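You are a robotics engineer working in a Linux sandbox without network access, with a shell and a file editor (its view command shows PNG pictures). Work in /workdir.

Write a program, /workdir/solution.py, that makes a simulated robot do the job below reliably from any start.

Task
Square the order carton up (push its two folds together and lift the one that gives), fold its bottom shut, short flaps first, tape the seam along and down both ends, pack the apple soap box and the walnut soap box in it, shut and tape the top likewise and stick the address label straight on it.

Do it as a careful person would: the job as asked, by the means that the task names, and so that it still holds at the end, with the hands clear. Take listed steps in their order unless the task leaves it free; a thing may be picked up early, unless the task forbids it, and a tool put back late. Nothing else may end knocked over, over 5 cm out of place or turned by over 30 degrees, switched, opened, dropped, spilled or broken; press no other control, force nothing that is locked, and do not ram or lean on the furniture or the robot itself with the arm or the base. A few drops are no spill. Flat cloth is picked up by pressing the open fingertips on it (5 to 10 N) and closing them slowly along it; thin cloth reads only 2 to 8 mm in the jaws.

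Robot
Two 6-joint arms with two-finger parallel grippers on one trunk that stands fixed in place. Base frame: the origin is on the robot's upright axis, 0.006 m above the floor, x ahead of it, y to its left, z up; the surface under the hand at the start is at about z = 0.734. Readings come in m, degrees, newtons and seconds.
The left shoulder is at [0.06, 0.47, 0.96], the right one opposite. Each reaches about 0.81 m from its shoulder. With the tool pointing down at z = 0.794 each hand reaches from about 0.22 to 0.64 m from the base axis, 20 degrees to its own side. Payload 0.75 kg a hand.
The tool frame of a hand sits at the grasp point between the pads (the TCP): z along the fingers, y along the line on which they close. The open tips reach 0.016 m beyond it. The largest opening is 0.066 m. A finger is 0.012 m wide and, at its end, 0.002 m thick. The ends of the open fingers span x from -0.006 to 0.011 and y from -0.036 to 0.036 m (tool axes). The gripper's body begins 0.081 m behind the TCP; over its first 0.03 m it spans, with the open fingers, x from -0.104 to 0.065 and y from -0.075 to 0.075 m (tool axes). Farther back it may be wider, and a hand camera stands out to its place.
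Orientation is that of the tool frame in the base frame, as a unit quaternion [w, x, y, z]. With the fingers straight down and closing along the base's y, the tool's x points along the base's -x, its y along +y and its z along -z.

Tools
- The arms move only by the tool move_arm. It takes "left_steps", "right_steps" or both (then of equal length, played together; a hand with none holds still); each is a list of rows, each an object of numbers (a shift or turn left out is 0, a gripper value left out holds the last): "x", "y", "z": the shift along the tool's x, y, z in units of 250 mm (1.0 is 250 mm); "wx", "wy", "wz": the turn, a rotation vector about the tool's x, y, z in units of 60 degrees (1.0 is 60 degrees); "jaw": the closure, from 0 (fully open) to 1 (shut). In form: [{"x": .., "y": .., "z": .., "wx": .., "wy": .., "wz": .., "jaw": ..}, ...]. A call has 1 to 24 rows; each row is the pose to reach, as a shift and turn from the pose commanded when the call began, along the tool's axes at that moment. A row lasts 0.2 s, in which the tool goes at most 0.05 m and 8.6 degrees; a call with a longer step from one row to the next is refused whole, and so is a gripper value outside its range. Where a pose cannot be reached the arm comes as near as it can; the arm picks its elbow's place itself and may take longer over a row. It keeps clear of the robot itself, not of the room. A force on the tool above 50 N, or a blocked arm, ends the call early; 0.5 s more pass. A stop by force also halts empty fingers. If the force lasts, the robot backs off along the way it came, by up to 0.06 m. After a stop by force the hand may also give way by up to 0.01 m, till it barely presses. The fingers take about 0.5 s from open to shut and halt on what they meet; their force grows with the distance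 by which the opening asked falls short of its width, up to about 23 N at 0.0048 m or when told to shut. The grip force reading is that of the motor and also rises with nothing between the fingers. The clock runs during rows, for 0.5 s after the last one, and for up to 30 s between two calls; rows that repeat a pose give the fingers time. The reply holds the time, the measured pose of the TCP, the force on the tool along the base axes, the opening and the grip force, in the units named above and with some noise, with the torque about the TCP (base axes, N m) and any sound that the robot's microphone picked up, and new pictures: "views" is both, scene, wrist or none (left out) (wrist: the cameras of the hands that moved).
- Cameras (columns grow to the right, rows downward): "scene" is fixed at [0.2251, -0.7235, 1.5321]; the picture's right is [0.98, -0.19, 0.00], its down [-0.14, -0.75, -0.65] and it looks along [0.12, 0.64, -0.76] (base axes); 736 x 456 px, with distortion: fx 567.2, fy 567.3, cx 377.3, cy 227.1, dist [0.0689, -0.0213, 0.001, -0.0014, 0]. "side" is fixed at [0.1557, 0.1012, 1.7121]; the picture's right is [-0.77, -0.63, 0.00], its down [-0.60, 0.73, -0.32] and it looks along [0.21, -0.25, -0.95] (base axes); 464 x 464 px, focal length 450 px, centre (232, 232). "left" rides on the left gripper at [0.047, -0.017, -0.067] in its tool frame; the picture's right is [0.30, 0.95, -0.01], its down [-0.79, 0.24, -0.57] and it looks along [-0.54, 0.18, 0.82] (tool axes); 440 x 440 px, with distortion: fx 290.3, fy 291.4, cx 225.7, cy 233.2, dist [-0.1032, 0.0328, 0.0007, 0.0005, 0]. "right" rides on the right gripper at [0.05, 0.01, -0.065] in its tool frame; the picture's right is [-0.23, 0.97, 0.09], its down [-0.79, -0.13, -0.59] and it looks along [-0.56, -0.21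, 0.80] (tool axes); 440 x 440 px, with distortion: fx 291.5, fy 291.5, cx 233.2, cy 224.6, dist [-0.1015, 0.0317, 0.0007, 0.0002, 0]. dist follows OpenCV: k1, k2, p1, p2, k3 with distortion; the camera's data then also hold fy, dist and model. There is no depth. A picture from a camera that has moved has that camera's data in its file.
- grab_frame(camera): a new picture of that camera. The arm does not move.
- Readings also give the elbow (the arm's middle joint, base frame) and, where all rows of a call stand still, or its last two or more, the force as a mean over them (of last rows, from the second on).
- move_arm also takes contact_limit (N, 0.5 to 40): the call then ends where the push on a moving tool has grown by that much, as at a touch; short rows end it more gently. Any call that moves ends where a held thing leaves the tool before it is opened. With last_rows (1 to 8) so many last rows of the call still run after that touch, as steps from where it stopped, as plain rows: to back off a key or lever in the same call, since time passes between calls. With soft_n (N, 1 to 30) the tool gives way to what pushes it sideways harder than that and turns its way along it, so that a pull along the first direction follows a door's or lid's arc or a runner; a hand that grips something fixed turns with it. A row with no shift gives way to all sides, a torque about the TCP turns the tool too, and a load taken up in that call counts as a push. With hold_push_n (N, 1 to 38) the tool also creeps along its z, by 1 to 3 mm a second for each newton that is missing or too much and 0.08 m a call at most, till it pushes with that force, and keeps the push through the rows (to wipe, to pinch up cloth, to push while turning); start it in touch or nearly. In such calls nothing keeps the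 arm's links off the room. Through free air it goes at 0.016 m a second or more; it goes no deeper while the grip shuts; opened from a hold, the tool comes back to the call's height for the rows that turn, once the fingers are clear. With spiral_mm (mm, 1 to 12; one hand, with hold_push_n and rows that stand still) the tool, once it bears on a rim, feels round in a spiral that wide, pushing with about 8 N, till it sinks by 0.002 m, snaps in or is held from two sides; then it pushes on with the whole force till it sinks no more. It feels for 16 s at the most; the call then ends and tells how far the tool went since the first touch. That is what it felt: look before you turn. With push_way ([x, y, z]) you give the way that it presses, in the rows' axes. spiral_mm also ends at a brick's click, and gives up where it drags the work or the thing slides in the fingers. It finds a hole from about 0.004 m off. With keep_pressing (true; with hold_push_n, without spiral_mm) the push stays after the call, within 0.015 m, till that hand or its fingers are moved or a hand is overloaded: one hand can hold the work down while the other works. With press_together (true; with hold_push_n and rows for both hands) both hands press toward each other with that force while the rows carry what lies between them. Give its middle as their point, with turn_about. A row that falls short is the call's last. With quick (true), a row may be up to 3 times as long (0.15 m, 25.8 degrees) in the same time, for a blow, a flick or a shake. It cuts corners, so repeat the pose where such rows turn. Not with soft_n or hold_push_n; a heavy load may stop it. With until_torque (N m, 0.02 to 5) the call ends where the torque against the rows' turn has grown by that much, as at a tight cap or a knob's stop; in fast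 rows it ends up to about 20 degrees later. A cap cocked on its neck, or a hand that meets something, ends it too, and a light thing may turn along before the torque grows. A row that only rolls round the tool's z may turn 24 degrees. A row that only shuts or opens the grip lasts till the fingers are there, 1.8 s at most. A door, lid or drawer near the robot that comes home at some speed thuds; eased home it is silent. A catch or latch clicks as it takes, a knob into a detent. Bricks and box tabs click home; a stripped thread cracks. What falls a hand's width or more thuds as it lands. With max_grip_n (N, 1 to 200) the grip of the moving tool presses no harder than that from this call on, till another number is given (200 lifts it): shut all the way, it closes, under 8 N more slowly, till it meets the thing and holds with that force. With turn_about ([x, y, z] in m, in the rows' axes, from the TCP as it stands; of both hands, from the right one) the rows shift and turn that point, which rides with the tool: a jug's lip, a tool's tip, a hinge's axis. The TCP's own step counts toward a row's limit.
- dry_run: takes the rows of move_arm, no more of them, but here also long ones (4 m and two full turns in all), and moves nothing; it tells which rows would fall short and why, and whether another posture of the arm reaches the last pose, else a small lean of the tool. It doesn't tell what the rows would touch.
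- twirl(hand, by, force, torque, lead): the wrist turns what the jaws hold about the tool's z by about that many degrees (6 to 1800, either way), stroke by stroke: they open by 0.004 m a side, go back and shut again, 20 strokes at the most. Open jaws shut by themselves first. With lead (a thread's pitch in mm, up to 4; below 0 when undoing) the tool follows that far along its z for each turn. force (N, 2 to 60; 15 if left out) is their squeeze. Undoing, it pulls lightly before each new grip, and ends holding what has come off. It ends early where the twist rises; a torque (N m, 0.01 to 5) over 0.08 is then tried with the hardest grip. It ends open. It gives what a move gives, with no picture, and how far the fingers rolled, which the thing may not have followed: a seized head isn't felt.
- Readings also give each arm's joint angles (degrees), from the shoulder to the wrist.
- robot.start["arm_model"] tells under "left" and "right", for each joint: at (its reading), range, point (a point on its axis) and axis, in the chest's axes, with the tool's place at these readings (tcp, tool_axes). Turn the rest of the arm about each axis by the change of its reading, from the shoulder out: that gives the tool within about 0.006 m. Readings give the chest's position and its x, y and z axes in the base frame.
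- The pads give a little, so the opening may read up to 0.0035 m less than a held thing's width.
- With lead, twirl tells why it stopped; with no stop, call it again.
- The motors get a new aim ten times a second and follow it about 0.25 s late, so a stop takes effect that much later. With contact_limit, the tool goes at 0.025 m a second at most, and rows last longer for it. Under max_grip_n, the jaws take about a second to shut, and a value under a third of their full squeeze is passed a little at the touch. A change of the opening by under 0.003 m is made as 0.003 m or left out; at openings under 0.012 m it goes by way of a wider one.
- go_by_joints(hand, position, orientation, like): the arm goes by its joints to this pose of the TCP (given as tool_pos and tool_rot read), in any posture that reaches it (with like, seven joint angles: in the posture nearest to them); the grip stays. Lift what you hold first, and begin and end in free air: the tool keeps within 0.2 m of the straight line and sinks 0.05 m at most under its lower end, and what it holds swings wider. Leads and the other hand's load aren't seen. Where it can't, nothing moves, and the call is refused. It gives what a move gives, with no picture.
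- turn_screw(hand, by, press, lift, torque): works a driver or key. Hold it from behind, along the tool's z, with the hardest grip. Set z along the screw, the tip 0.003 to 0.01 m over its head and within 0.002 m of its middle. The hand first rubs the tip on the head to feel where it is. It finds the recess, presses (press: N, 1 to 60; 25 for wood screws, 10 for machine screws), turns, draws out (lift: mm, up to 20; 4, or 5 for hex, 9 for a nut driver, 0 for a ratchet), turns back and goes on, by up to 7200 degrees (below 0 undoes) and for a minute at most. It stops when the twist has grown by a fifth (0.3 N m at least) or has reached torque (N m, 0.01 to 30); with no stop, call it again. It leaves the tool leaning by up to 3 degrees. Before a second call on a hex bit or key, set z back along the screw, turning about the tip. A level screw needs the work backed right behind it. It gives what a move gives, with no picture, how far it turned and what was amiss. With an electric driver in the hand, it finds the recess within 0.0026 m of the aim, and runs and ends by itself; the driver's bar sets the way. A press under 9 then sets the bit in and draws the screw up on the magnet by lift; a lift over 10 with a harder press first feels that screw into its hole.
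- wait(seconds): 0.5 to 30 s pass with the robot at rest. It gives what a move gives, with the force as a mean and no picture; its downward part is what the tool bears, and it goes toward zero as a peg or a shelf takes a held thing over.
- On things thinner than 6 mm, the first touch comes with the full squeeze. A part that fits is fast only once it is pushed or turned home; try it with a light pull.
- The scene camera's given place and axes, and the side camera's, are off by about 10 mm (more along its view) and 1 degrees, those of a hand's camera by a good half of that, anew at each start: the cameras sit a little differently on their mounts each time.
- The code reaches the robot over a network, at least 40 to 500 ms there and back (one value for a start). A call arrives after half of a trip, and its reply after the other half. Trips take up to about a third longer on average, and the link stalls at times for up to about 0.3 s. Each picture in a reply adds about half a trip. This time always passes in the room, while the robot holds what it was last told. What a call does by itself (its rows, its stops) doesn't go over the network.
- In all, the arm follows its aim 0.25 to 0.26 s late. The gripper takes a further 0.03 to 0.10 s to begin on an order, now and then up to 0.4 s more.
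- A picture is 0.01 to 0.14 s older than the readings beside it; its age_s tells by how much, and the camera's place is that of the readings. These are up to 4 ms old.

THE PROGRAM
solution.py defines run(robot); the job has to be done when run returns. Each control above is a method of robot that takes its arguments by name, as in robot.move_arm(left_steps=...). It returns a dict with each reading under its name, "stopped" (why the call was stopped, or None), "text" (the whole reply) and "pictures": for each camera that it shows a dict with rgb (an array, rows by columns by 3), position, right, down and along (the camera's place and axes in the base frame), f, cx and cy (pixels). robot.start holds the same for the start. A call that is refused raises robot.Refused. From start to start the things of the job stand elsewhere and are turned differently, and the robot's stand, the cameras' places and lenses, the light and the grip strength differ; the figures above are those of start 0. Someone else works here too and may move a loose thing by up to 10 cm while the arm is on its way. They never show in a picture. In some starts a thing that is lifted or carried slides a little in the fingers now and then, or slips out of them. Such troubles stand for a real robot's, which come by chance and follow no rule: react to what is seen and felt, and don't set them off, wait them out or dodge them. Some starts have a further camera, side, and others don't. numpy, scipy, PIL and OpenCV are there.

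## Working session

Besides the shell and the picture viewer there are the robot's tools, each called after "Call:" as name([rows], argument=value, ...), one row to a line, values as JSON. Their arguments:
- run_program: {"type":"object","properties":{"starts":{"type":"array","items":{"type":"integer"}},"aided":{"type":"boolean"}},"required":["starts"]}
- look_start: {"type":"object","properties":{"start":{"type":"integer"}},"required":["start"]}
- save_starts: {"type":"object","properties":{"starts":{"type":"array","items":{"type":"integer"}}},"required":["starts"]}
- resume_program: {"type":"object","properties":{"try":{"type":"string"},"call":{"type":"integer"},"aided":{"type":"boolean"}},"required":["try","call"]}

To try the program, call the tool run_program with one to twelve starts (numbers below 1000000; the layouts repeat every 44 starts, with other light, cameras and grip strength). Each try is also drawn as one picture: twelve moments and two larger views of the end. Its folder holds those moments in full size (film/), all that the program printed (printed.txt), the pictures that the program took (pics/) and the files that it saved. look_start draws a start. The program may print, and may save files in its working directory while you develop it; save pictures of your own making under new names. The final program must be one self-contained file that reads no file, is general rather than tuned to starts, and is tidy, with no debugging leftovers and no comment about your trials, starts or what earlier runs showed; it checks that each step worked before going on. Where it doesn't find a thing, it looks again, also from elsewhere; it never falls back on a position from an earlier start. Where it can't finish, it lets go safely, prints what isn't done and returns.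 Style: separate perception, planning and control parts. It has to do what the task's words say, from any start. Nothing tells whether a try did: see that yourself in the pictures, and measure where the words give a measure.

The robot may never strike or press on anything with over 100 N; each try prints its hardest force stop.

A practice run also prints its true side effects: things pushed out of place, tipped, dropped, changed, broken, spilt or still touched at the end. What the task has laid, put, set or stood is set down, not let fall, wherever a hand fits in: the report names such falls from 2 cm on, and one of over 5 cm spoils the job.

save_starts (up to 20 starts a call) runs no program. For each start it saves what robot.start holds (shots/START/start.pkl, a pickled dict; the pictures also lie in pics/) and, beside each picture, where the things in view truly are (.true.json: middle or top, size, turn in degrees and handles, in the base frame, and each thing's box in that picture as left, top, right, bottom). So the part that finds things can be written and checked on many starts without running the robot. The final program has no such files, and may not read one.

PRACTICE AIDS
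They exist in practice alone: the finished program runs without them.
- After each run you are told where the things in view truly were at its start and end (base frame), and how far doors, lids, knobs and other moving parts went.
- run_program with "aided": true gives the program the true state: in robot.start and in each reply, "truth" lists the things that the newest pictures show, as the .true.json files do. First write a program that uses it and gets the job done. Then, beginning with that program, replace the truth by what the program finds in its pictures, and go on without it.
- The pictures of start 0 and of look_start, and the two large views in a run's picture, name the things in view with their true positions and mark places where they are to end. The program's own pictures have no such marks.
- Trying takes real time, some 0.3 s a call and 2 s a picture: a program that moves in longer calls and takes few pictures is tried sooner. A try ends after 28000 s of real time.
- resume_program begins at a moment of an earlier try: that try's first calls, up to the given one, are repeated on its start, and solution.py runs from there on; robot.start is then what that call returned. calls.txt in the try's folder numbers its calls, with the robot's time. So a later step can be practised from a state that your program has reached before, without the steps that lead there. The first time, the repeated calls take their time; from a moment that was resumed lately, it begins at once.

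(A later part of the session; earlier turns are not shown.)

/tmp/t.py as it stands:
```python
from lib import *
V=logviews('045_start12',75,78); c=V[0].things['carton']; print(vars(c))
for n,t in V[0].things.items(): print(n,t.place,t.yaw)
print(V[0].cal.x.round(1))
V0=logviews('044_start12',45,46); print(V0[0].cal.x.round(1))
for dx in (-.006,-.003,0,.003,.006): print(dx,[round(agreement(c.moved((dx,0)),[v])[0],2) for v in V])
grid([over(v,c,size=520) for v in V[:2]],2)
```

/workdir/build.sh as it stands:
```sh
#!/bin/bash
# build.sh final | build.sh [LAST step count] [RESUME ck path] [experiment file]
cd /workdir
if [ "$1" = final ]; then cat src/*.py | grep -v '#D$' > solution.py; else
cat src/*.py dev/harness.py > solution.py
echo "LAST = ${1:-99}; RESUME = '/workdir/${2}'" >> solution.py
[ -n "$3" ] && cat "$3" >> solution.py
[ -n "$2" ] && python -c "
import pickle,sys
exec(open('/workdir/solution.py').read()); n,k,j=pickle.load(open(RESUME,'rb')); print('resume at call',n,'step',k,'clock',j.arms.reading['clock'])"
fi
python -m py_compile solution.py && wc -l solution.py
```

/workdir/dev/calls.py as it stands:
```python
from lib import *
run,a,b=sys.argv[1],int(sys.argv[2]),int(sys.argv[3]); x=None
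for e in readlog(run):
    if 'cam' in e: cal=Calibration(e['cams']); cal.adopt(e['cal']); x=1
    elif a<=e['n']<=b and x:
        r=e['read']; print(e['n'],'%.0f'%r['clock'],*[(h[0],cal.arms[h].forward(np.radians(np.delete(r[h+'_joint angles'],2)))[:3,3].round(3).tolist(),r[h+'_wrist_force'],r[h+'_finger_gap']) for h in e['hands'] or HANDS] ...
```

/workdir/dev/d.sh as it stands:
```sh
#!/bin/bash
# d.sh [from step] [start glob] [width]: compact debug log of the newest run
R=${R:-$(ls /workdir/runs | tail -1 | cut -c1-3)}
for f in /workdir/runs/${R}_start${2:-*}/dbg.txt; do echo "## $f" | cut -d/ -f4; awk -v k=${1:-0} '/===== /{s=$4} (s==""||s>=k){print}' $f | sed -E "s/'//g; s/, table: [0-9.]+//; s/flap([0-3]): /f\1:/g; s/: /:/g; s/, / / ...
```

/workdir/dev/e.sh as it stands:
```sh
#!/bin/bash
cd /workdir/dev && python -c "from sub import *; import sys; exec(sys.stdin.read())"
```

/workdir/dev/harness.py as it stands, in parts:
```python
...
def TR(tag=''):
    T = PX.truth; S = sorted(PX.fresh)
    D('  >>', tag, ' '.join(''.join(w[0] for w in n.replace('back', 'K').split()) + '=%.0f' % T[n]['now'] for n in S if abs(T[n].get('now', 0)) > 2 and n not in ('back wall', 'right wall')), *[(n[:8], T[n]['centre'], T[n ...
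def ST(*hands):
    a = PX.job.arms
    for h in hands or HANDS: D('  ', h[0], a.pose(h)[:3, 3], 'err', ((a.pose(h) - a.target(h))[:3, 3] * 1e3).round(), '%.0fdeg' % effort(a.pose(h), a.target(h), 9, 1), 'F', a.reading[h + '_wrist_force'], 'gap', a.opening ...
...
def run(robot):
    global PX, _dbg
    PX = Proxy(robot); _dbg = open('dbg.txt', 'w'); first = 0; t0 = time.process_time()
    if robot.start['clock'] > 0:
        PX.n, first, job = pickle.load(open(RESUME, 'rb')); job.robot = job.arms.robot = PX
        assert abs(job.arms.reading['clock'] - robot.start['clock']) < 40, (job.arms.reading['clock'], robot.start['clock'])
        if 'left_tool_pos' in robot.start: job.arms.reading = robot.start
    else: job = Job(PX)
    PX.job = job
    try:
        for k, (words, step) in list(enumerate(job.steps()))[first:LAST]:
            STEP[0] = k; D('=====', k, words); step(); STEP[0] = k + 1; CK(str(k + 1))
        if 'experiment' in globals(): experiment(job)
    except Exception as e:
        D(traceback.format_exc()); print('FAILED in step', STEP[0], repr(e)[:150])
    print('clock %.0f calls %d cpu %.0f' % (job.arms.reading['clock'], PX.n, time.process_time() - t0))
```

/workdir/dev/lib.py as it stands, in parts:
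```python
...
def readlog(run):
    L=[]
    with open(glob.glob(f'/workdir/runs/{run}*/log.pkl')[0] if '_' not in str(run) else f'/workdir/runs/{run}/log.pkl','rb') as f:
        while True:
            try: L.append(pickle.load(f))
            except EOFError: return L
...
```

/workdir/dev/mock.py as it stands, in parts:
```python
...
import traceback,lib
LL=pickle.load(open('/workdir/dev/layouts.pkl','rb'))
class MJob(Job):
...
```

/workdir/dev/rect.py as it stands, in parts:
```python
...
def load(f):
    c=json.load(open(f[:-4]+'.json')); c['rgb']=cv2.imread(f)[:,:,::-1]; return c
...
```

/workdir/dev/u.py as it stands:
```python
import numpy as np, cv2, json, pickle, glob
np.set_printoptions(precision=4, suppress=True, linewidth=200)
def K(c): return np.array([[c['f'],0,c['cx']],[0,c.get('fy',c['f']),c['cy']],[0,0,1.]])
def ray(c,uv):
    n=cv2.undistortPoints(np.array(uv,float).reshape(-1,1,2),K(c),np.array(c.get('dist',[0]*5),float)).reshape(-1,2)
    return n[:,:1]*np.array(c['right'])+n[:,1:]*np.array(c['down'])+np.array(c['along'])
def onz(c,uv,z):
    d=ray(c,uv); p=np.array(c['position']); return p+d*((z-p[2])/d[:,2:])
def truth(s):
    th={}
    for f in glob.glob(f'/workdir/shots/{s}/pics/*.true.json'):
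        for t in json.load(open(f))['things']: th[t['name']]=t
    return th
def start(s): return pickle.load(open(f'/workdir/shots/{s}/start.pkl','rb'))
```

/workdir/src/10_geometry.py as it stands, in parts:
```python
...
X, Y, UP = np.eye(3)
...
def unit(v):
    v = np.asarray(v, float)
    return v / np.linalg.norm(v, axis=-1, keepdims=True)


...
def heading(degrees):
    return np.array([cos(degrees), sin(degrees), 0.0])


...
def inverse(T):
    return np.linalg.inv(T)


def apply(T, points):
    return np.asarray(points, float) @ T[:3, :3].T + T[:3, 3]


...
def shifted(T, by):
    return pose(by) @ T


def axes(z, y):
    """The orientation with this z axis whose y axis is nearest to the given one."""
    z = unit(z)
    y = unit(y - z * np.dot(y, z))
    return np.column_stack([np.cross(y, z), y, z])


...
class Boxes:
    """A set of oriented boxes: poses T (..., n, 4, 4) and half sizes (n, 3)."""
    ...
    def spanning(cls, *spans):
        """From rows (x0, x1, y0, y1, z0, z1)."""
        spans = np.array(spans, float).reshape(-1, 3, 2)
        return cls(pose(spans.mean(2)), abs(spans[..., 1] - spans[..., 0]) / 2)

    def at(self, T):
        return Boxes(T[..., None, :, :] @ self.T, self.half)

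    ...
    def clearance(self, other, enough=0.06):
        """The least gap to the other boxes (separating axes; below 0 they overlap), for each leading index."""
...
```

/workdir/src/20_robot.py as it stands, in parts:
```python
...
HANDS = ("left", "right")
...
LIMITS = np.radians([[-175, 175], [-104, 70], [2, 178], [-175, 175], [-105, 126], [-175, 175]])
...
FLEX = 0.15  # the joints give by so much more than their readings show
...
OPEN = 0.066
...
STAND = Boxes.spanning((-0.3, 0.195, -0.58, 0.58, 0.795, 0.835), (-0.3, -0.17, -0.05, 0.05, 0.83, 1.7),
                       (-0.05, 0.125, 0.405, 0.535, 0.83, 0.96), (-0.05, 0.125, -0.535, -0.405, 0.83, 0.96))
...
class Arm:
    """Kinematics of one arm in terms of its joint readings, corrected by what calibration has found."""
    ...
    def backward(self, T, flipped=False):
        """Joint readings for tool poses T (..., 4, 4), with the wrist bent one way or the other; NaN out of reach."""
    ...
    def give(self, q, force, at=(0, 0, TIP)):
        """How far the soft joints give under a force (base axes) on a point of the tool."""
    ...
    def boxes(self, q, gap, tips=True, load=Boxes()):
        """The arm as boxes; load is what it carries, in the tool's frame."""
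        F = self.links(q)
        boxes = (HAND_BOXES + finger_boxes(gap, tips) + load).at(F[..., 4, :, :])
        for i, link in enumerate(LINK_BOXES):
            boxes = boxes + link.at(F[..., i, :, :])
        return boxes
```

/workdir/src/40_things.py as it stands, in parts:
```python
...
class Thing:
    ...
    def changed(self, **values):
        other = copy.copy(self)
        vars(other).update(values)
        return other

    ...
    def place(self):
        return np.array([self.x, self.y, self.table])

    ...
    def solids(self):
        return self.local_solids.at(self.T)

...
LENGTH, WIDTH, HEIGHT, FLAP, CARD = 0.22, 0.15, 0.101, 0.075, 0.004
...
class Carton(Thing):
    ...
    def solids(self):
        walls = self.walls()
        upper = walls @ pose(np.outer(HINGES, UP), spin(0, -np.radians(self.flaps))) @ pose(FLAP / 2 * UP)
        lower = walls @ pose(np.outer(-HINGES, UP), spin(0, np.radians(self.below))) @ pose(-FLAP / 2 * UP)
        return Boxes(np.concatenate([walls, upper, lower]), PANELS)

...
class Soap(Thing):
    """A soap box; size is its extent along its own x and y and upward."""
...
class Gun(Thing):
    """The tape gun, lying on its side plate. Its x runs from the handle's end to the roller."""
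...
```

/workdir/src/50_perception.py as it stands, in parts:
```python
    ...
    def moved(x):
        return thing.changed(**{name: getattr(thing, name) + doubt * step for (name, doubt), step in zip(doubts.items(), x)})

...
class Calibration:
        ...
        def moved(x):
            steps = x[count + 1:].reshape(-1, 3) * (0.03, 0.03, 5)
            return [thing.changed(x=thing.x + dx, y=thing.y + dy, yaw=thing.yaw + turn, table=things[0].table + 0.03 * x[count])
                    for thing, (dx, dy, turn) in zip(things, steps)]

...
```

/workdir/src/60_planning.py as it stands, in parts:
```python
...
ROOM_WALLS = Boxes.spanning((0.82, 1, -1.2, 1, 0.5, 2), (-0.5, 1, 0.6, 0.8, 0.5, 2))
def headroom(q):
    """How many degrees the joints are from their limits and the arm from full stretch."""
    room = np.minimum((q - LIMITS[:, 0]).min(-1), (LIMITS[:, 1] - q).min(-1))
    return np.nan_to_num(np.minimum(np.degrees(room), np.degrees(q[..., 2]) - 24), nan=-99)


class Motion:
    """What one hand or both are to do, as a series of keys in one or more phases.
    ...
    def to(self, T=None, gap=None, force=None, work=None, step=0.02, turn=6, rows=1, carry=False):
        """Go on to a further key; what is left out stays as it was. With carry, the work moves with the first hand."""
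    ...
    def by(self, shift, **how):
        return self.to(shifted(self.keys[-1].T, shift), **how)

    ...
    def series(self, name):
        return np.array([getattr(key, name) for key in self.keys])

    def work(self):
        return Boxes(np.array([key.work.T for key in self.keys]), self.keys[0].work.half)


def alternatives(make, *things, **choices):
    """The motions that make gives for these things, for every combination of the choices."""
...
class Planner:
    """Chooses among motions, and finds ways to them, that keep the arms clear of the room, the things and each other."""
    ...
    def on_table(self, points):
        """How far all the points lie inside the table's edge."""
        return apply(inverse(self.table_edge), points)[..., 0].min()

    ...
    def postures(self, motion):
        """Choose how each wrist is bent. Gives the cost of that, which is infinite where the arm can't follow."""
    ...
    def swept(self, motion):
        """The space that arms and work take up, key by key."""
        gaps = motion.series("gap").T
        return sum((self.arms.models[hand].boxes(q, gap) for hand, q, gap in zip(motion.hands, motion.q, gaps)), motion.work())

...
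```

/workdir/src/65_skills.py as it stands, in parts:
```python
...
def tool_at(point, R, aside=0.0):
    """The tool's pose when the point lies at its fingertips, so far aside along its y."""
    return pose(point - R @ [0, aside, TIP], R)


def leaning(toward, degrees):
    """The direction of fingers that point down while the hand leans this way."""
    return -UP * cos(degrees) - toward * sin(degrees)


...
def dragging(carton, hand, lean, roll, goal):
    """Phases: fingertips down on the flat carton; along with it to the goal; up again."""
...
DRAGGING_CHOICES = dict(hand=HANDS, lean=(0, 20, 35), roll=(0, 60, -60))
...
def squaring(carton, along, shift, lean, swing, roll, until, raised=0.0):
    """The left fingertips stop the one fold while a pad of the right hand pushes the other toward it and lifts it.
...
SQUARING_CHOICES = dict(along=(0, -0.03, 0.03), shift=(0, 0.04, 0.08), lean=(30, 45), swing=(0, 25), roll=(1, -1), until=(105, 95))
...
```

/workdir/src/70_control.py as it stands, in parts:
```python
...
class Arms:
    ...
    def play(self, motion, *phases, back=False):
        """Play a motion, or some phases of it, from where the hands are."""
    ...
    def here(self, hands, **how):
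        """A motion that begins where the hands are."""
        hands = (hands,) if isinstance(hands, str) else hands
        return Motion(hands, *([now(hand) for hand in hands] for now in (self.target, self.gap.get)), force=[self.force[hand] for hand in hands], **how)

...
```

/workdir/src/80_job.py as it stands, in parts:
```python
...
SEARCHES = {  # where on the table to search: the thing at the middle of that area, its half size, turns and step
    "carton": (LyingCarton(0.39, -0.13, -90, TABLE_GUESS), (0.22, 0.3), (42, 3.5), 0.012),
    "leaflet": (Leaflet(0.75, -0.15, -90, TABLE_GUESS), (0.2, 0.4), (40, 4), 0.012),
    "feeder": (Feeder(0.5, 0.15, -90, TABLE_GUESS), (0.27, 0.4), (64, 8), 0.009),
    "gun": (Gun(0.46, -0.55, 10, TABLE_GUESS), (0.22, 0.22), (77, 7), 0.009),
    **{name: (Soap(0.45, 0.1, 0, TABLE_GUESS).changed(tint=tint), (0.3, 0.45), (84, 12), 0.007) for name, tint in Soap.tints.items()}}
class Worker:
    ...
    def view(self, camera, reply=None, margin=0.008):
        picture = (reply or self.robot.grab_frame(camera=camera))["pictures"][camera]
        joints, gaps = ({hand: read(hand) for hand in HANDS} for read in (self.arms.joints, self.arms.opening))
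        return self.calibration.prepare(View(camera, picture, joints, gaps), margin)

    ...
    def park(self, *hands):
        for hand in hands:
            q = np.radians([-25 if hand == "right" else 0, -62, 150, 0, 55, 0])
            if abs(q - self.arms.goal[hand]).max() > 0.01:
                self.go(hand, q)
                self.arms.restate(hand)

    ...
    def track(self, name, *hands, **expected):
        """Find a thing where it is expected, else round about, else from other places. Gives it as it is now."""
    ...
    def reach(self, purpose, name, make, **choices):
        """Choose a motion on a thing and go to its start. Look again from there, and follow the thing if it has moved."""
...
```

View /workdir/pics/m.png

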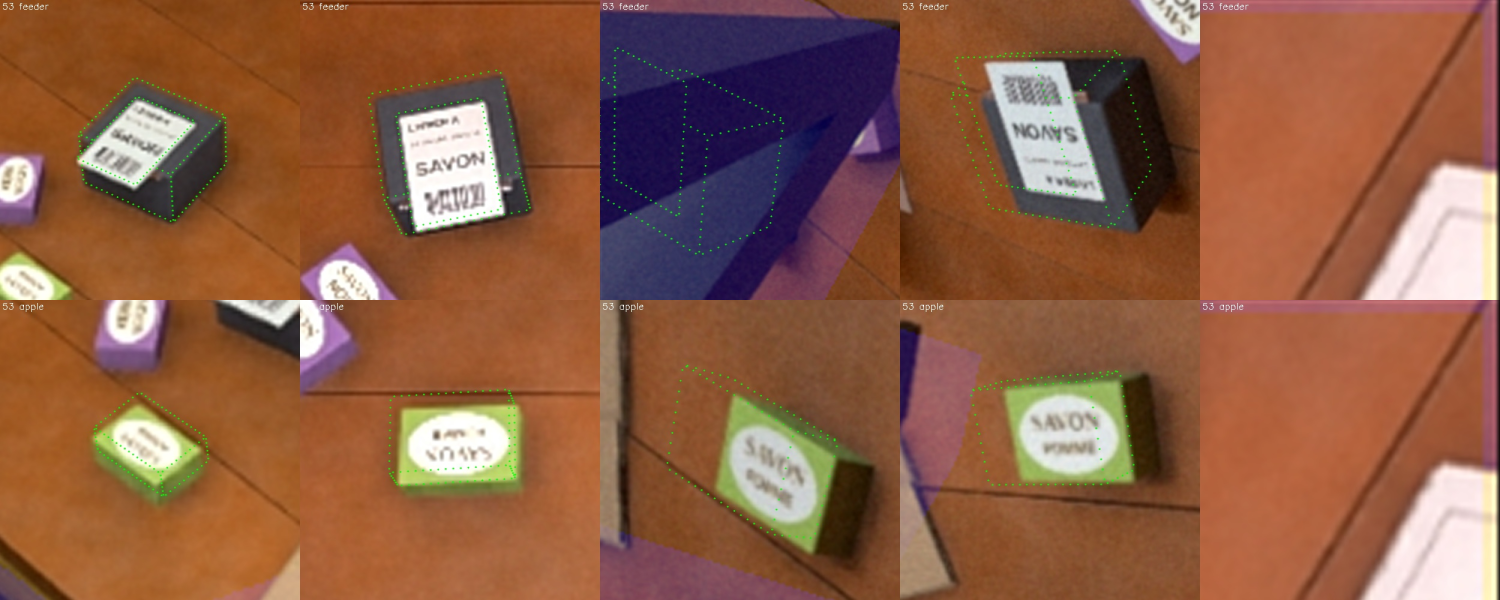

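```bash
cd /workdir/dev && cat > p.sh <<'EOF'
#!/bin/bash
cd /workdir/dev && python -c "from lib import *; exec(sys.stdin.read())"
EOF
chmod +x p.sh; ./p.sh < /tmp/t.py
```

```text
{'x': np.float64(0.41497781627675556), 'y': np.float64(-0.27914560295194735), 'yaw': np.float64(-76.56710372717427), 'table': np.float64(0.7260281991467593)}
carton [ 0.415  -0.2791  0.726 ] -76.56710372717427
leaflet [ 0.7444 -0.4808  0.726 ] -86.00206019790978
feeder [0.6256 0.0248 0.726 ] -80.95845071261768
gun [ 0.4257 -0.6097  0.726 ] -27.248777347524058
apple [0.3785 0.2381 0.726 ] 91.5163959798163
walnut [0.5046 0.1179 0.726 ] 37.39127129018952
[-0.3 -0.2 -0.9 -0.3  0.8 -0.1  0.1 -0.5  0.1  0.3 -0.6 -0.6 -0.7  0.2 -0.1 -0.6 -0.3  0.1  0.3  1.  -0.4 -0.8  0.2  0.3 -0.2 -1.1 -0.8  0.2 -1.   1.5  1.5 -1.3 -0.7 -1.2  2.   1.3 -1.   0.6  0.6  0.3 -0.9 -0.4  0.5
 -1.2  0.3 -0.5 -0.  -0.3]
[-0.2 -0.1 -0.5 -0.1  0.3 -0.   0.1 -0.2 -0.2  0.3 -0.6 -0.6 -0.1 -0.2  0.2 -0.4 -0.2  0.   0.1  0.8 -0.4 -0.8  0.2  0.3 -0.1 -0.1 -0.9  0.5 -0.9  1.   1.5 -1.2 -0.7 -1.   1.8  1.1 -0.8  0.1  1.2  0.1 -1.1 -0.5 -0.6
 -0.7  0.5 -0.1  0.7 -0.6]
-0.006 [np.float64(0.61), np.float64(0.45), np.float64(0.07)]
-0.003 [np.float64(0.82), np.float64(0.73), np.float64(0.89)]
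0 [np.float64(0.89), np.float64(0.85), np.float64(0.08)]
0.003 [np.float64(0.85), np.float64(0.7), np.float64(0.11)]
0.006 [np.float64(0.7), np.float64(0.42), np.float64(0.05)]
```

View /workdir/pics/m.png

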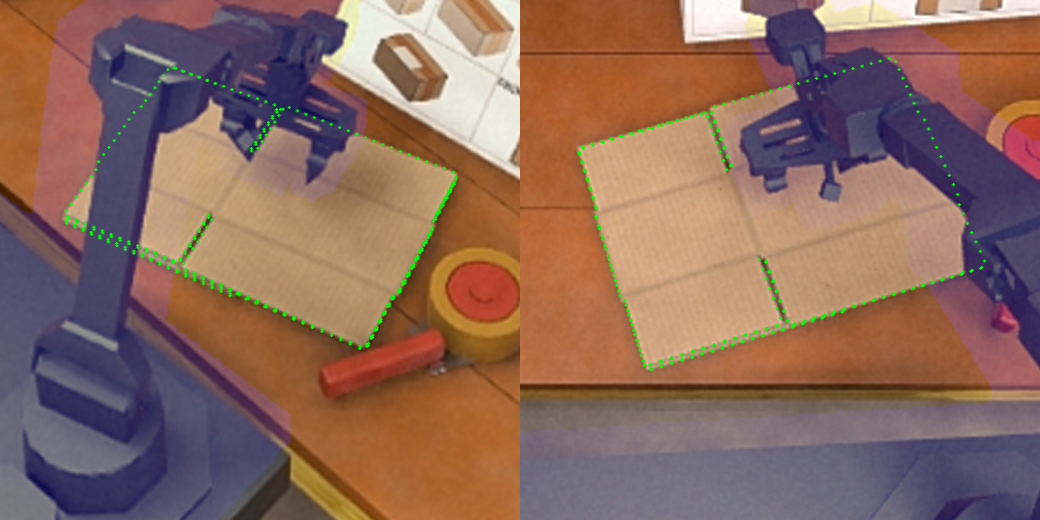

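```bash
cd /workdir/dev
./p.sh <<'EOF'
LL=pickle.load(open('layouts.pkl','rb'))
for s in range(40):
    T={n:SEARCHES[n][0].changed(**dict(zip(('x','y','yaw','table'),LL[s][n]))) for n in SEARCHES}; c=T['carton']
    E={'R':(.259,.26,-.04,.04,0,.05),'L':(-.11,-.109,-.04,.04,0,.05),'near':(.035,.115,-.126,-.125,0,.12),'far':(.035,.115,.125,.126,0,.05)}
    o=[]
    for k,e in E.items():
        b=Boxes.spanning(e).at(c.T); d={n:float(b.clearance(t.solids(),.2)) for n,t in T.items() if n!='carton'}; d['stand']=float(b.clearance(STAND,.2))
        o+=[k+':'+n[:3]+'%d'%(v*1e3) for n,v in d.items() if v<.1]
    lf=apply(c.T,[-.11,0,0]); print(s,c.place[:2].round(2),int(c.yaw),'Ld %.2f'%np.linalg.norm((lf-Arm('left').shoulder)[:2]),*o)
EOF
```

```text
0 [ 0.43 -0.15] -96 Ld 0.64 L:fee19 L:wal60 near:sta97 far:lea56
1 [ 0.39 -0.27] -81 Ld 0.70 R:gun65 L:app98 near:sta74
2 [ 0.39 -0.11] -83 Ld 0.56 R:gun81 near:sta71 far:lea92
3 [ 0.4  -0.08] -82 Ld 0.55 R:gun97 L:fee73 near:sta88
4 [ 0.44 -0.1 ] -96 Ld 0.61 L:fee63 L:wal61 far:lea95
5 [ 0.35 -0.11] -81 Ld 0.54 R:gun26 L:fee89 L:app4 near:sta39
6 [ 0.39 -0.13] -97 Ld 0.60 R:gun40 L:fee74 L:app21 near:sta51
7 [ 0.35 -0.13] -96 Ld 0.57 R:sta88 L:fee82 L:app42 near:sta17
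8 [ 0.47 -0.08] -113 Ld 0.64 L:wal78
9 [ 0.3  -0.12] -89 Ld 0.53 R:sta69 L:wal85 L:sta63 near:sta-20
10 [ 0.4  -0.13] -81 Ld 0.58 R:gun28 L:fee75 L:wal43 near:sta83
11 [ 0.36 -0.  ] -84 Ld 0.47 L:fee70 L:wal5 near:sta46
12 [ 0.42 -0.27] -76 Ld 0.72 R:gun35 far:lea74
13 [ 0.42 -0.02] -93 Ld 0.53 R:gun23 L:app18 near:sta94
14 [ 0.32 -0.17] -76 Ld 0.58 R:gun55 L:wal35 L:sta59 near:sta11
15 [ 0.42 -0.18] -99 Ld 0.66 R:gun35 L:wal68 near:sta82
16 [ 0.35 -0.2 ] -92 Ld 0.63 R:gun37 L:wal40 near:sta27
17 [ 0.43 -0.18] -93 Ld 0.66 R:gun63 L:fee97 L:app30
18 [ 0.28 -0.13] -73 Ld 0.53 R:gun75 L:sta16 near:sta-23
19 [ 0.42 -0.12] -71 Ld 0.58 R:gun75 L:fee74 L:wal36
20 [ 0.27 -0.21] -90 Ld 0.60 R:gun29 R:sta31 L:sta31 near:sta-54
21 [ 0.36 -0.17] -95 Ld 0.61 L:app83 near:sta31
22 [ 0.41 -0.08] -82 Ld 0.55 R:gun34 near:sta94
23 [ 0.41 -0.2 ] -92 Ld 0.67 R:gun34 L:app86 near:sta87
24 [ 0.35 -0.16] -89 Ld 0.59 R:gun95 L:app72 near:sta25
25 [ 0.4 -0.1] -78 Ld 0.56 R:gun60 L:wal74 near:sta91 far:lea87
26 [ 0.41 -0.09] -80 Ld 0.56 R:gun19 L:fee83 near:sta92
27 [ 0.41 -0.14] -91 Ld 0.61 R:gun30 L:app11 near:sta83
28 [ 0.39 -0.15] -87 Ld 0.60 L:app88 L:wal52 near:sta70
29 [ 0.47 -0.18] -119 Ld 0.73 R:gun61
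30 [ 0.49 -0.14] -100 Ld 0.68 R:gun78 L:fee90 L:app63 L:wal7
31 [ 0.44 -0.24] -76 Ld 0.70 R:gun37 L:app57
32 [ 0.34 -0.11] -74 Ld 0.53 L:wal11 L:sta75 near:sta32
33 [ 0.38 -0.11] -81 Ld 0.56 R:gun85 L:wal86 near:sta64
34 [ 0.39 -0.15] -105 Ld 0.63 R:gun70 R:sta87 L:wal59 near:sta41
35 [ 0.29 -0.  ] -70 Ld 0.42 L:app56 L:sta22 near:sta-8
36 [ 0.47 -0.1 ] -106 Ld 0.64 R:gun61
37 [ 0.4  -0.07] -81 Ld 0.54 R:gun25 L:wal65 near:sta85
38 [ 0.42 -0.11] -72 Ld 0.58 L:wal41
39 [ 0.44 -0.17] -74 Ld 0.64 R:gun30 L:app77
```

```bash
cd /workdir && cat > /tmp/x.py <<'EOF'
def hook(carton, hand, roll):
    u, v = carton.T[:3, :2].T
    way = -u
    touch = tool_at(apply(carton.T, (0.04, 0.07, 0.014)) - 0.005 * way, axes(leaning(-way, 12), roll * way), -roll * OPEN / 2)
    m = Motion(hand, shifted(touch, 0.06 * UP), OPEN, carton.solids())
    m.to(touch, step=0.012).to(force=-2 * UP, rows=2).to(force=5 * way - 2 * UP).by(0.008 * way, step=0.003).by(0.004 * way - 0.006 * UP, step=0.003)
    return m
def experiment(job):
    motion = job.reach("slide the carton", "carton", hook, hand=['right'], roll=(1, -1))
    a = job.arms; h, = motion.hands
    a.play(motion); ST(h); job.view(h); TR()
    u, v = job.things['carton'].T[:3, :2].T
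    for way in (-u, -u, v, v, v, -u, -u):
        a.play(a.here(h).by(way * 0.02, step=0.005, force=4 * way - 3 * UP)); ST(h); job.view('scene'); TR()
    job.view(h)
EOF
./build.sh 1 runs/045_start12/ck_x.pkl /tmp/x.py
```

```text
resume at call 74 step 0 clock 142.3
1719 solution.py
```

Call:
resume_program(try="045_start12", call=74, aided=true)

```text
start 12: the program ran to its end; ended at 142 s after 0 calls; force stops 0; side effects: none; picture: runs/046_start12/film.png
truly, at the start (base frame, m): order carton middle [0.419, -0.273, 0.732], turned -76.0 degrees; apple soap box middle [0.407, 0.004, 0.745], turned 90.0 degrees; order carton inside top [0.376, -0.283, 0.808], turned -76.0 degrees; walnut soap box middle [0.506, 0.127, 0.745], turned -142.0 degrees; address label middle [0.602, 0.031, 0.805], turned -81.0 degrees; order carton left wall middle [0.411, -0.238, 0.738], turned to 2.0 degrees (shut 90.0, open 0.0); order carton left bottom flap middle [0.328, -0.259, 0.738], turned to 0.0 degrees (shut 90.0, open 0.0); order carton front bottom flap middle [0.333, -0.294, 0.732], turned to 0.0 degrees (shut 90.0, open 0.0); order carton left top flap middle [0.493, -0.218, 0.738], turned to 0.0 degrees (shut 90.0, open 0.0); order carton front top flap middle [0.505, -0.251, 0.732], turned to 0.0 degrees (shut 90.0, open 0.0); order carton back wall middle [0.455, -0.418, 0.741], turned to 178.0 degrees (shut 90.0, open 0.0); order carton back bottom flap middle [0.369, -0.439, 0.741], turned to 0.0 degrees (shut 90.0, open 0.0); order carton back top flap middle [0.541, -0.397, 0.741], turned to 0.0 degrees (shut 90.0, open 0.0); red tape gun middle [0.433, -0.607, 0.759], turned -27.0 degrees; carton leaflet middle [0.744, -0.47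, 0.863], turned -88.0 degrees; label feeder middle [0.628, 0.035, 0.767], turned -81.0 degrees
truly, at the end (base frame, m): apple soap box middle [0.378, 0.245, 0.745], turned 92.0 degrees; order carton inside top [0.376, -0.283, 0.808], turned -76.0 degrees; walnut soap box middle [0.506, 0.127, 0.745], turned -142.0 degrees; address label middle [0.602, 0.031, 0.805], turned -81.0 degrees; order carton back bottom flap middle [0.369, -0.439, 0.741], turned to 0.0 degrees (shut 90.0, open 0.0); red tape gun middle [0.433, -0.607, 0.759], turned -27.0 degrees; order carton back wall middle [0.455, -0.418, 0.741], turned to 178.0 degrees (shut 90.0, open 0.0); order carton front bottom flap middle [0.333, -0.294, 0.732], turned to 0.0 degrees (shut 90.0, open 0.0); order carton left bottom flap middle [0.328, -0.259, 0.738], turned to 0.0 degrees (shut 90.0, open 0.0); order carton back top flap middle [0.541, -0.397, 0.741], turned to 0.0 degrees (shut 90.0, open 0.0); order carton left wall middle [0.411, -0.238, 0.738], turned to 2.0 degrees (shut 90.0, open 0.0)
truly, parts that move: order carton left wall turns from 90 (shut) to 0 (open) degrees: 2 at the start, 2 to 2 on the way, 2 at the end; order carton left bottom flap turns from 90 (shut) to 0 (open) degrees: 0 at the start, 0 to 0 on the way, 0 at the end; order carton front bottom flap turns from 90 (shut) to 0 (open) degrees: 0 at the start, 0 to 0 on the way, 0 at the end; order carton left top flap turns from 90 (shut) to 0 (open) degrees: 0 at the start, 0 to 0 on the way, 0 at the end; order carton front top flap turns from 90 (shut) to 0 (open) degrees: 0 at the start, 0 to 0 on the way, 0 at the end; order carton back wall turns from 90 (shut) to 0 (open) degrees: 178 at the start, 178 to 178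 on the way, 178 at the end; order carton back bottom flap turns from 90 (shut) to 0 (open) degrees: 0 at the start, 0 to 0 on the way, 0 at the end; order carton back top flap turns from 90 (shut) to 0 (open) degrees: 0 at the start, 0 to 0 on the way, 0 at the end
FAILED in step 0 KeyError('scene')
clock 142 calls 74 cpu 0
```

```bash
cd /workdir && dev/d.sh 0 '*' 170 | tail -24
```

```text
046_start12
74 142s ===== 0 find the things
74 142s Traceback (most recent call last):
 File "solution.py" line 1699 in run
 STEP[0] = k; D(===== k words); step(); STEP[0] = k + 1; CK(str(k + 1))
 ~~~~^^
 File "solution.py" line 1523 in survey
 earlier = self.calibrate()
 File "solution.py" line 1499 in calibrate
 first = self.search("carton" [self.view(self.fixed[0] self.robot.start .025)])
 ~~~~~~~~~^^^^^^^^^^^^^^^^^^^^^^^^^^^^^^^^^^^^^^^^
 File "solution.py" line 1410 in view
 picture = (reply or self.robot.grab_frame(camera=camera))["pictures"][camera]
 ~~~~~~~~~~~~~~~~~~~~~~~~~~~~~~~~~~~~~~~~~~~~~~~~~~~~~~~~~~~^^^^^^^^
KeyError:scene
```

```bash
cd /workdir && dev/e.sh <<'EOF'
sub('harness.py',"    PX.job = job\n","    PX.job = job; STEP[0] = first\n")
EOF
./build.sh 0 runs/045_start12/ck_x.pkl /tmp/x.py
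```

```text
resume at call 74 step 0 clock 142.3
1719 solution.py
```

Call:
resume_program(try="045_start12", call=74, aided=true)

```text
start 12: the program ran to its end; ended at 172 s after 25 calls; force stops 0; side effects: order box left top is still touched; picture: runs/047_start12/film.png
truly, at the start (base frame, m): order carton middle [0.419, -0.273, 0.732], turned -76.0 degrees; apple soap box middle [0.407, 0.004, 0.745], turned 90.0 degrees; order carton inside top [0.376, -0.283, 0.808], turned -76.0 degrees; walnut soap box middle [0.506, 0.127, 0.745], turned -142.0 degrees; address label middle [0.602, 0.031, 0.805], turned -81.0 degrees; order carton left wall middle [0.411, -0.238, 0.738], turned to 2.0 degrees (shut 90.0, open 0.0); order carton left bottom flap middle [0.328, -0.259, 0.738], turned to 0.0 degrees (shut 90.0, open 0.0); order carton front bottom flap middle [0.333, -0.294, 0.732], turned to 0.0 degrees (shut 90.0, open 0.0); order carton left top flap middle [0.493, -0.218, 0.738], turned to 0.0 degrees (shut 90.0, open 0.0); order carton front top flap middle [0.505, -0.251, 0.732], turned to 0.0 degrees (shut 90.0, open 0.0); order carton back wall middle [0.455, -0.418, 0.741], turned to 178.0 degrees (shut 90.0, open 0.0); order carton back bottom flap middle [0.369, -0.439, 0.741], turned to 0.0 degrees (shut 90.0, open 0.0); order carton back top flap middle [0.541, -0.397, 0.741], turned to 0.0 degrees (shut 90.0, open 0.0); red tape gun middle [0.433, -0.607, 0.759], turned -27.0 degrees; carton leaflet middle [0.744, -0.47, 0.863], turned -88.0 degrees; label feeder middle [0.628, 0.035, 0.767], turned -81.0 degrees
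truly, at the end (base frame, m): order carton middle [0.433, -0.261, 0.732], turned -81.0 degrees; apple soap box middle [0.378, 0.245, 0.745], turned 92.0 degrees; order carton inside top [0.389, -0.268, 0.809], turned -81.0 degrees; walnut soap box middle [0.506, 0.127, 0.745], turned -142.0 degrees; address label middle [0.602, 0.031, 0.805], turned -81.0 degrees; order carton left top flap middle [0.511, -0.213, 0.738], turned to 0.4 degrees (shut 90.0, open 0.0); order carton front top flap middle [0.521, -0.247, 0.732], turned to -0.0 degrees (shut 90.0, open 0.0); order carton left wall middle [0.427, -0.226, 0.738], turned to 2.0 degrees (shut 90.0, open 0.0); order carton left bottom flap middle [0.344, -0.24, 0.738], turned to 0.0 degrees (shut 90.0, open 0.0); order carton front bottom flap middle [0.345, -0.275, 0.732], turned to 0.0 degrees (shut 90.0, open 0.0); label feeder middle [0.628, 0.035, 0.767], turned -81.0 degrees; order carton back top flap middle [0.544, -0.395, 0.741], turned to 0.0 degrees (shut 90.0, open 0.0); order carton back wall middle [0.457, -0.409, 0.741], turned to 178.0 degrees (shut 90.0, open 0.0); order carton back bottom flap middle [0.369, -0.423, 0.741], turned to 0.0 degrees (shut 90.0, open 0.0); carton leaflet middle [0.744, -0.47, 0.863], turned -88.0 degrees
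truly, parts that move: order carton left wall turns from 90 (shut) to 0 (open) degrees: 2 at the start, 2 to 2 on the way, 2 at the end; order carton left bottom flap turns from 90 (shut) to 0 (open) degrees: 0 at the start, 0 to 0 on the way, 0 at the end; order carton front bottom flap turns from 90 (shut) to 0 (open) degrees: 0 at the start, 0 to 0 on the way, 0 at the end; order carton left top flap turns from 90 (shut) to 0 (open) degrees: 0 at the start, 0 to 0.4 on the way, 0.4 at the end; order carton front top flap turns from 90 (shut) to 0 (open) degrees: 0 at the start, 0 to 0 on the way, -0 at the end; order carton back wall turns from 90 (shut) to 0 (open) degrees: 178 at the start, 178 to 178 on the way, 178 at the end; order carton back bottom flap turns from 90 (shut) to 0 (open) degrees: 0 at the start, 0 to 0 on the way, 0 at the end; order carton back top flap turns from 90 (shut) to 0 (open) degrees: 0 at the start, 0 to 0 on the way, 0 at the end
clock 171 calls 99 cpu 1
```

```bash
cd /workdir && dev/d.sh 0 '*' 170 | tail -24
```

```text
047_start12
74 142s slide the carton {hand:right roll:1} .679
78 146s see carton {x:.414 y:-.278 yaw:-76.6} agr [(.86 200) (.81 165) (.77 40)] res .97
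83 155s r [ .479 -.259 .76 ] err [-4. 7. 4.] 1deg F [-8.6 -7.1 13.6] gap .066
84 155s >> 
85 158s r [ .48 -.257 .759] err [ 2. -11. 4.] 3deg F [-11.1 -12.7 18.1] gap .066
86 158s >> 
87 160s r [ .481 -.243 .759] err [ 8. -16. 4.] 3deg F [-5.8 -12.5 12.3] gap .066
88 160s >> 
89 162s r [ .491 -.223 .758] err [-2. -1. 3.] 2deg F [-15.0 -4.5 11.0] gap .066
90 162s >> 
91 164s r [ .513 -.217 .757] err [. . 2.] 2deg F [-12.3 -4.3 7.4] gap .066
92 164s >> 
93 166s r [ .534 -.215 .757] err [ 2. -2. 2.] 2deg F [-11.4 -4.8 6.0] gap .066
94 166s >> 
95 169s r [ .529 -.195 .757] err [ 2. -2. 2.] 0deg F [-6.1 -7.5 6.1] gap .066
96 169s >> 
97 171s r [ .523 -.178 .756] err [ . -3. 1.] 1deg F [-5.9 -8.8 5.1] gap .066
98 171s >> 
```

```bash
cd /workdir && dev/e.sh <<'EOF'
cut(65,"def dragging(","SQUARING_LEAN = 20",'''def nudging(gun, lean, roll, way):
    """The open fingertips push the tape gun along the table by its roll."""
    ahead = unit(way)
    touch = tool_at(apply(gun.T, Gun.roll) - 0.05 * ahead, axes(leaning(-ahead, lean), roll * np.cross(ahead, UP)))
    motion = Motion("right", shifted(touch, 0.06 * UP - 0.03 * ahead), OPEN, gun.solids(), cost=20 * np.linalg.norm(way) - 0.01 * lean)
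    motion.by(-0.06 * UP).to(touch, step=0.008).to(force=4 * ahead, rows=2).by(way, step=0.008, carry=True)
    return motion.by(-0.02 * ahead, force=0).by(0.06 * UP)


def sliding(carton, along, lean, roll, goal):
    """A pad of each hand takes a fold of the flat carton, and they slide it to the goal."""
    outward = np.outer([-1, 1], carton.T[:3, 0])
    folds = apply(carton.T, [(-LENGTH / 2, along, 0.003), (LENGTH / 2 + WIDTH, along, 0.005)])
    touch = [tool_at(fold, axes(leaning(out, degrees), side * out), side * OPEN / 2)
             for fold, out, degrees, side in zip(folds, outward, (lean, 15), (roll, -1))]
    motion = Motion(HANDS, shifted(touch, 0.008 * outward + 0.05 * UP), OPEN, carton.solids(), cost=4 * abs(along) + 0.01 * lean)
    motion.by(-0.05 * UP, step=0.01).to(touch, force=-5 * outward, rows=5)
    motion.to(goal.T @ inverse(carton.T) @ touch, step=0.008, turn=2, carry=True)
    return motion.by(0.008 * outward, force=0, rows=3).by(0.05 * UP)


SLIDING_CHOICES = dict(along=(0, 0.04, -0.04, 0.1, -0.1), lean=(12, 28, 44), roll=(1, -1))
''')
sub(40,"    roller = np.array([0.141, -0.05, 0.031])","    roll, roller = np.array([(0.038, 0.0075, 0.031), (0.141, -0.05, 0.031)])")
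sub(65,"def squaring(carton, along, shift, lean","def squaring(carton, along, lean")
sub(65," On the way the carton shifts to the right.","")
sub(65,"carton.moved(u * (np.interp(corner, (65, 90), (0, shift)) - 0.005 * (not clear)))","carton.moved(-0.005 * u * (not clear))")
sub(65," + 8 * shift","")
sub(65," shift=(0, 0.04, 0.08),","")
sub(85," shift=[0],","")
sub(85,'''            self.things["carton"] = self.things["carton"].moved(motion.choice["shift"] * heading(carton.yaw))\n''',"")
sub(65,'''if the soap boxes are out of the way, and the motions that this takes."""
    loose = ("carton", *Soap.tints)''','''if the loose things are out of the way, and the motions that this takes."""
    loose = ("carton", "gun", *Soap.tints)''')
sub(65,"goals = [carton.moved(by) for by in","goals = [carton.moved(by, np.clip(-85 - carton.yaw, -20, 20)) for by in")
sub(65,"alternatives(dragging, carton, goal=[goal], **DRAGGING_CHOICES)","alternatives(sliding, carton, goal=[goal], **SLIDING_CHOICES)")
sub(85,"dragging, goal=[goal], **DRAGGING_CHOICES)","sliding, goal=[goal], **SLIDING_CHOICES)")
sub(85,'''x=goal.x, y=goal.y)
            self.park(*motion.hands)''','''x=goal.x, y=goal.y, yaw=goal.yaw)''')
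cut(85,"    def clear_away(","        for name in sorted(Soap",'''    def nudge_gun(self, zones):
        gun, right = self.things["gun"], self.things["carton"].yaw
        ways = [far * heading(right + turn) for far in np.arange(0.02, 0.15, 0.02) for turn in (0, -30, 30)]
        ways = [way for way in ways if room_from(gun.moved(way), zones) > 0.02 and self.planner.on_table(gun.place + way) > 0.05]
        self.park("left")
        motion = self.reach("push the tape gun aside", "gun", nudging, lean=(20, 10), roll=(1, -1), way=ways)
        self.arms.play(motion)
        self.things["gun"] = self.things["gun"].moved(motion.choice["way"])
        self.track("gun", "right")

    def clear_away(self, motions):
        """Put the loose things aside that are in the way of these motions."""
        zones = [self.planner.swept(motion) for motion in motions]
        if room_from(self.things["gun"], zones) < 0.008:
            self.nudge_gun(zones)
''')
sub(85,"if min(self.things[name].solids().clearance(zone).min() for zone in zones) < 0.02:","if room_from(self.things[name], zones) < 0.02:\n                self.park(*HANDS)")
sub(65,"def free_places(",'''def room_from(thing, zones):
    return min(thing.solids().clearance(zone, 0.07).min() for zone in zones)


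def free_places(''')
sub(65,"min(goal.solids().clearance(zone, 0.07).min() for zone in (furniture, *zones))","room_from(goal, (furniture, *zones))")
EOF
./build.sh 3 runs/044_start3/ck_2.pkl
```

```text
resume at call 52 step 2 clock 98.4
1728 solution.py
```

Call:
resume_program(try="044_start3", call=52, aided=true)

```text
start 3: the program ran to its end; ended at 136 s after 30 calls; force stops 0; side effects: none; picture: runs/048_start3/film.png
truly, at the start (base frame, m): order carton middle [0.403, -0.085, 0.739], turned -82.0 degrees; apple soap box middle [0.366, 0.352, 0.752], turned -157.0 degrees; order carton inside top [0.359, -0.091, 0.816], turned -82.0 degrees; walnut soap box middle [0.364, 0.217, 0.752], turned 119.0 degrees; address label middle [0.533, 0.14, 0.813], turned -75.0 degrees; order carton left bottom flap middle [0.314, -0.062, 0.746], turned to 0.0 degrees (shut 90.0, open 0.0); order carton left wall middle [0.398, -0.05, 0.746], turned to 2.0 degrees (shut 90.0, open 0.0); order carton front bottom flap middle [0.316, -0.098, 0.739], turned to 0.0 degrees (shut 90.0, open 0.0); order carton left top flap middle [0.482, -0.038, 0.746], turned to 0.0 degrees (shut 90.0, open 0.0); order carton front top flap middle [0.491, -0.072, 0.739], turned to 0.0 degrees (shut 90.0, open 0.0); order carton back bottom flap middle [0.337, -0.246, 0.748], turned to 0.0 degrees (shut 90.0, open 0.0); order carton back wall middle [0.425, -0.233, 0.748], turned to 178.0 degrees (shut 90.0, open 0.0); label feeder middle [0.558, 0.146, 0.775], turned -75.0 degrees; order carton right bottom flap middle [0.346, -0.28, 0.742], turned to -0.0 degrees (shut 90.0, open 0.0); order carton right wall middle [0.43, -0.268, 0.742], turned to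 2.0 degrees (shut 90.0, open 0.0); order carton back top flap middle [0.513, -0.22, 0.748], turned to 0.0 degrees (shut 90.0, open 0.0)
truly, at the end (base frame, m): order carton middle [0.409, -0.075, 0.739], turned -83.0 degrees; apple soap box middle [0.366, 0.352, 0.752], turned -157.0 degrees; order carton inside top [0.364, -0.081, 0.816], turned -83.0 degrees; walnut soap box middle [0.364, 0.217, 0.752], turned 119.0 degrees; address label middle [0.533, 0.14, 0.813], turned -75.0 degrees; order carton left wall middle [0.403, -0.034, 0.773], turned to 23.7 degrees (shut 90.0, open 0.0); order carton left bottom flap middle [0.319, -0.044, 0.773], turned to 0.0 degrees (shut 90.0, open 0.0); order carton right wall middle [0.431, -0.254, 0.77], turned to 23.7 degrees (shut 90.0, open 0.0); order carton left top flap middle [0.488, -0.023, 0.773], turned to 0.0 degrees (shut 90.0, open 0.0); order carton back wall middle [0.426, -0.212, 0.803], turned to 156.3 degrees (shut 90.0, open 0.0); order carton right bottom flap middle [0.347, -0.264, 0.769], turned to -0.0 degrees (shut 90.0, open 0.0); order carton back bottom flap middle [0.338, -0.223, 0.803], turned to 0.0 degrees (shut 90.0, open 0.0); order carton right top flap middle [0.515, -0.243, 0.769], turned to -0.0 degrees (shut 90.0, open 0.0); order carton front bottom flap middle [0.32, -0.087, 0.739], turned to 0.2 degrees (shut 90.0, open 0.0); order carton back top flap middle [0.514, -0.2, 0.803], turned to 0.0 degrees (shut 90.0, open 0.0); order carton front top flap middle [0.497, -0.064, 0.739], turned to 0.0 degrees (shut 90.0, open 0.0)
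truly, parts that move: order carton left bottom flap turns from 90 (shut) to 0 (open) degrees: 0 at the start, 0 to 0 on the way, 0 at the end; order carton left wall turns from 90 (shut) to 0 (open) degrees: 2 at the start, 2 to 62.6 on the way, 23.7 at the end; order carton front bottom flap turns from 90 (shut) to 0 (open) degrees: 0 at the start, 0 to 0.2 on the way, 0.2 at the end; order carton left top flap turns from 90 (shut) to 0 (open) degrees: 0 at the start, 0 to 0 on the way, 0 at the end; order carton front top flap turns from 90 (shut) to 0 (open) degrees: 0 at the start, 0 to 0 on the way, 0 at the end; order carton back bottom flap turns from 90 (shut) to 0 (open) degrees: 0 at the start, 0 to 0 on the way, 0 at the end; order carton back wall turns from 90 (shut) to 0 (open) degrees: 178 at the start, 117.4 to 178 on the way, 156.3 at the end; order carton right bottom flap turns from 90 (shut) to 0 (open) degrees: -0 at the start, -0 to -0 on the way, -0 at the end
FAILED in step 2 Trouble('no way to square the carton up')
clock 135 calls 82 cpu 3
```

```bash
cd /workdir && dev/d.sh 0 '*' 190 | tail -44
```

```text
048_start3
52 98s ===== 2 square the carton up
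52 98s square the carton up {along:0 lean:30 swing:0 roll:-1 until:60 raised:.0} 1.328
59 109s see carton {x:.401 y:-.083 yaw:-81.6} agr [(.85 137) (.91 197) (.66 39) (.82 46)] res .96 err [-2. 2. 2.] .4
65 116s l [.383 .042 .753] err [ . -. .] 0deg F [-5.1 4.3 5.9] gap .0
65 116s r [ .437 -.326 .774] err [-. . .] 0deg F [2.2 .7 2.6] gap .066
67 125s l [.386 .04 .752] err [ 4. -1. .] 1deg F [-1.0 6.2 4.9] gap .0
67 125s r [ .429 -.273 .868] err [-. 2. 3.] 1deg F [.7 -5.0 -2.7] gap .066
71 125s >> lw=42 (order ca [.408 -.077 .739] -82.0 0)
71 125s wider -.003
73 130s l [.386 .04 .752] err [ 3. -1. -.] 1deg F [-.8 4.6 .7] gap .0
73 130s r [ .423 -.232 .901] err [-1. 4. 3.] 1deg F [.5 -3.8 -1.7] gap .066
77 130s >> lw=63 (order ca [.407 -.078 .74] -82.0 0)
82 135s see carton {x:.407 y:-.074 yaw:-82.6 corner:23.2 f0:.8 f1:.3 f2:-2.9 f3:-1.2} agr [(.78 135) (.83 213) (.6 34) (.59 63)] res .97 err [-2. 1. 2.] .4
82 135s >> lw=24 (order ca [.409 -.075 .739] -83.0 0)
82 135s CK sq0
82 135s Traceback (most recent call last):
 File "solution.py" line 1723 in run
 STEP[0] = k; D(===== k words); step(); STEP[0] = k + 1; CK(str(k + 1))
 ~~~~^^
 File "solution.py" line 1621 in square
 motion = self.reach("square the carton up" "carton" squaring **choices)
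 File "solution.py" line 1482 in reach
 motion = self.planner.choose(purpose alternatives(make before **choices) [name])
 File "solution.py" line 1033 in choose
 raise Trouble("no way to " + purpose)
sol.Trouble:no way to square the carton up
```

```bash
cd /workdir && cat > dev/why.py <<'EOF'
from collections import Counter
PARTS = 'motor rail d405 bracket cam'.split()
def why1(P, m, without=(), margin=0.005):
    if not np.isfinite(P.postures(m)):
        for k, h in enumerate(m.hands):
            qs = [P.arms.models[h].backward(m.series('T')[:, k], f) for f in (0, 1)]; q = max(qs, key=lambda q: (headroom(q) > 3).sum()); r = headroom(q); i = r.argmin()
            if r[i] <= 3: return h[0] + (' reach' if not np.isfinite(q[i]).all() or q[i, 2] < .48 else ' j%d' % np.minimum(q[i] - LIMITS[:, 0], LIMITS[:, 1] - q[i]).argmin()) + ' p%d' % m.keys[i].phase
        return 'jump'
    obs = {n: t.solids() for n, t in P.things.items() if n not in without}; obs.update(stand=STAND, room=ROOM_WALLS); g = m.series('gap'); W = []
    for k, h in enumerate(m.hands):
        ld = Boxes() if len(m.keys[0].work.half) else P.arms.load[h]; whole, body = (P.arms.models[h].boxes(m.q[k], g[:, k], t, ld) for t in (1, 0)); W.append(whole)
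        for n, o, b, mg in [(n, o, whole, margin) for n, o in obs.items()] + [('table', Boxes.spanning((0, 1, -1.2, 1, 0.5, P.things["carton"].table)), body, margin), ('work', m.work(), body, 0)] + [(o, P.arms.boxes(o), body, margin) for o in HANDS if o not in m.hands]:
            c = b.clearance(o)
            if c.min() < mg:
                j = np.argmin([b[i:i + 1].clearance(o).min() for i in range(len(b.half))]); nf = 8 if b is whole else 4
                return '%s %s-%s p%d' % (h[0], (PARTS + ['finger'] * nf + ['load'] * len(ld.half) + ['upper'] * 2 + ['fore'] * 3 + ['wrist'])[j], n, m.keys[c.argmin()].phase)
    if len(W) == 2 and W[0].clearance(W[1]).min() - .005 < margin: return 'arms p%d' % m.keys[W[0].clearance(W[1]).argmin()].phase
    for n, o in obs.items():
        c = m.work().clearance(o, .03)
        if c.min() < min(.008, c[0] - .002): return 'work-%s p%d' % (n, m.keys[c.argmin()].phase)
    return 'ok'
def why(P, motions, without=(), margin=0.005): return Counter(why1(P, m, without, margin) for m in motions).most_common(7)
_choose = Planner.choose
def choose(s, purpose, motions, without=(), margin=0.005):
    motions = list(motions)
    try: return _choose(s, purpose, motions, without, margin)
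    except Trouble: D('WHY', purpose, str(why(s, motions[::len(motions) // 150 + 1], without, margin))); raise
Planner.choose = choose
EOF
sed -i 's#cat src/\*.py dev/harness.py#cat src/*.py dev/harness.py dev/why.py#' build.sh
cat >> dev/lib.py <<'EOF'
exec(open('/workdir/dev/why.py').read())
def D(*a): print(*a)
def loadck(p): return pickle.load(open(glob.glob('/workdir/runs/'+p.replace('/','*/ck_')+'.pkl')[0],'rb'))[2]
EOF
dev/p.sh <<'EOF'
j=loadck('048/sq0'); print(why(j.planner,alternatives(squaring,j.things['carton'],**SQUARING_CHOICES),['carton']))
EOF
```

```text
[('jump', 16), ('l rail-walnut p0', 8), ('work-feeder p2', 6), ('l rail-walnut p2', 4), ('l d405-feeder p0', 4), ('l cam-feeder p2', 3), ('l d405-feeder p1', 2)]
```

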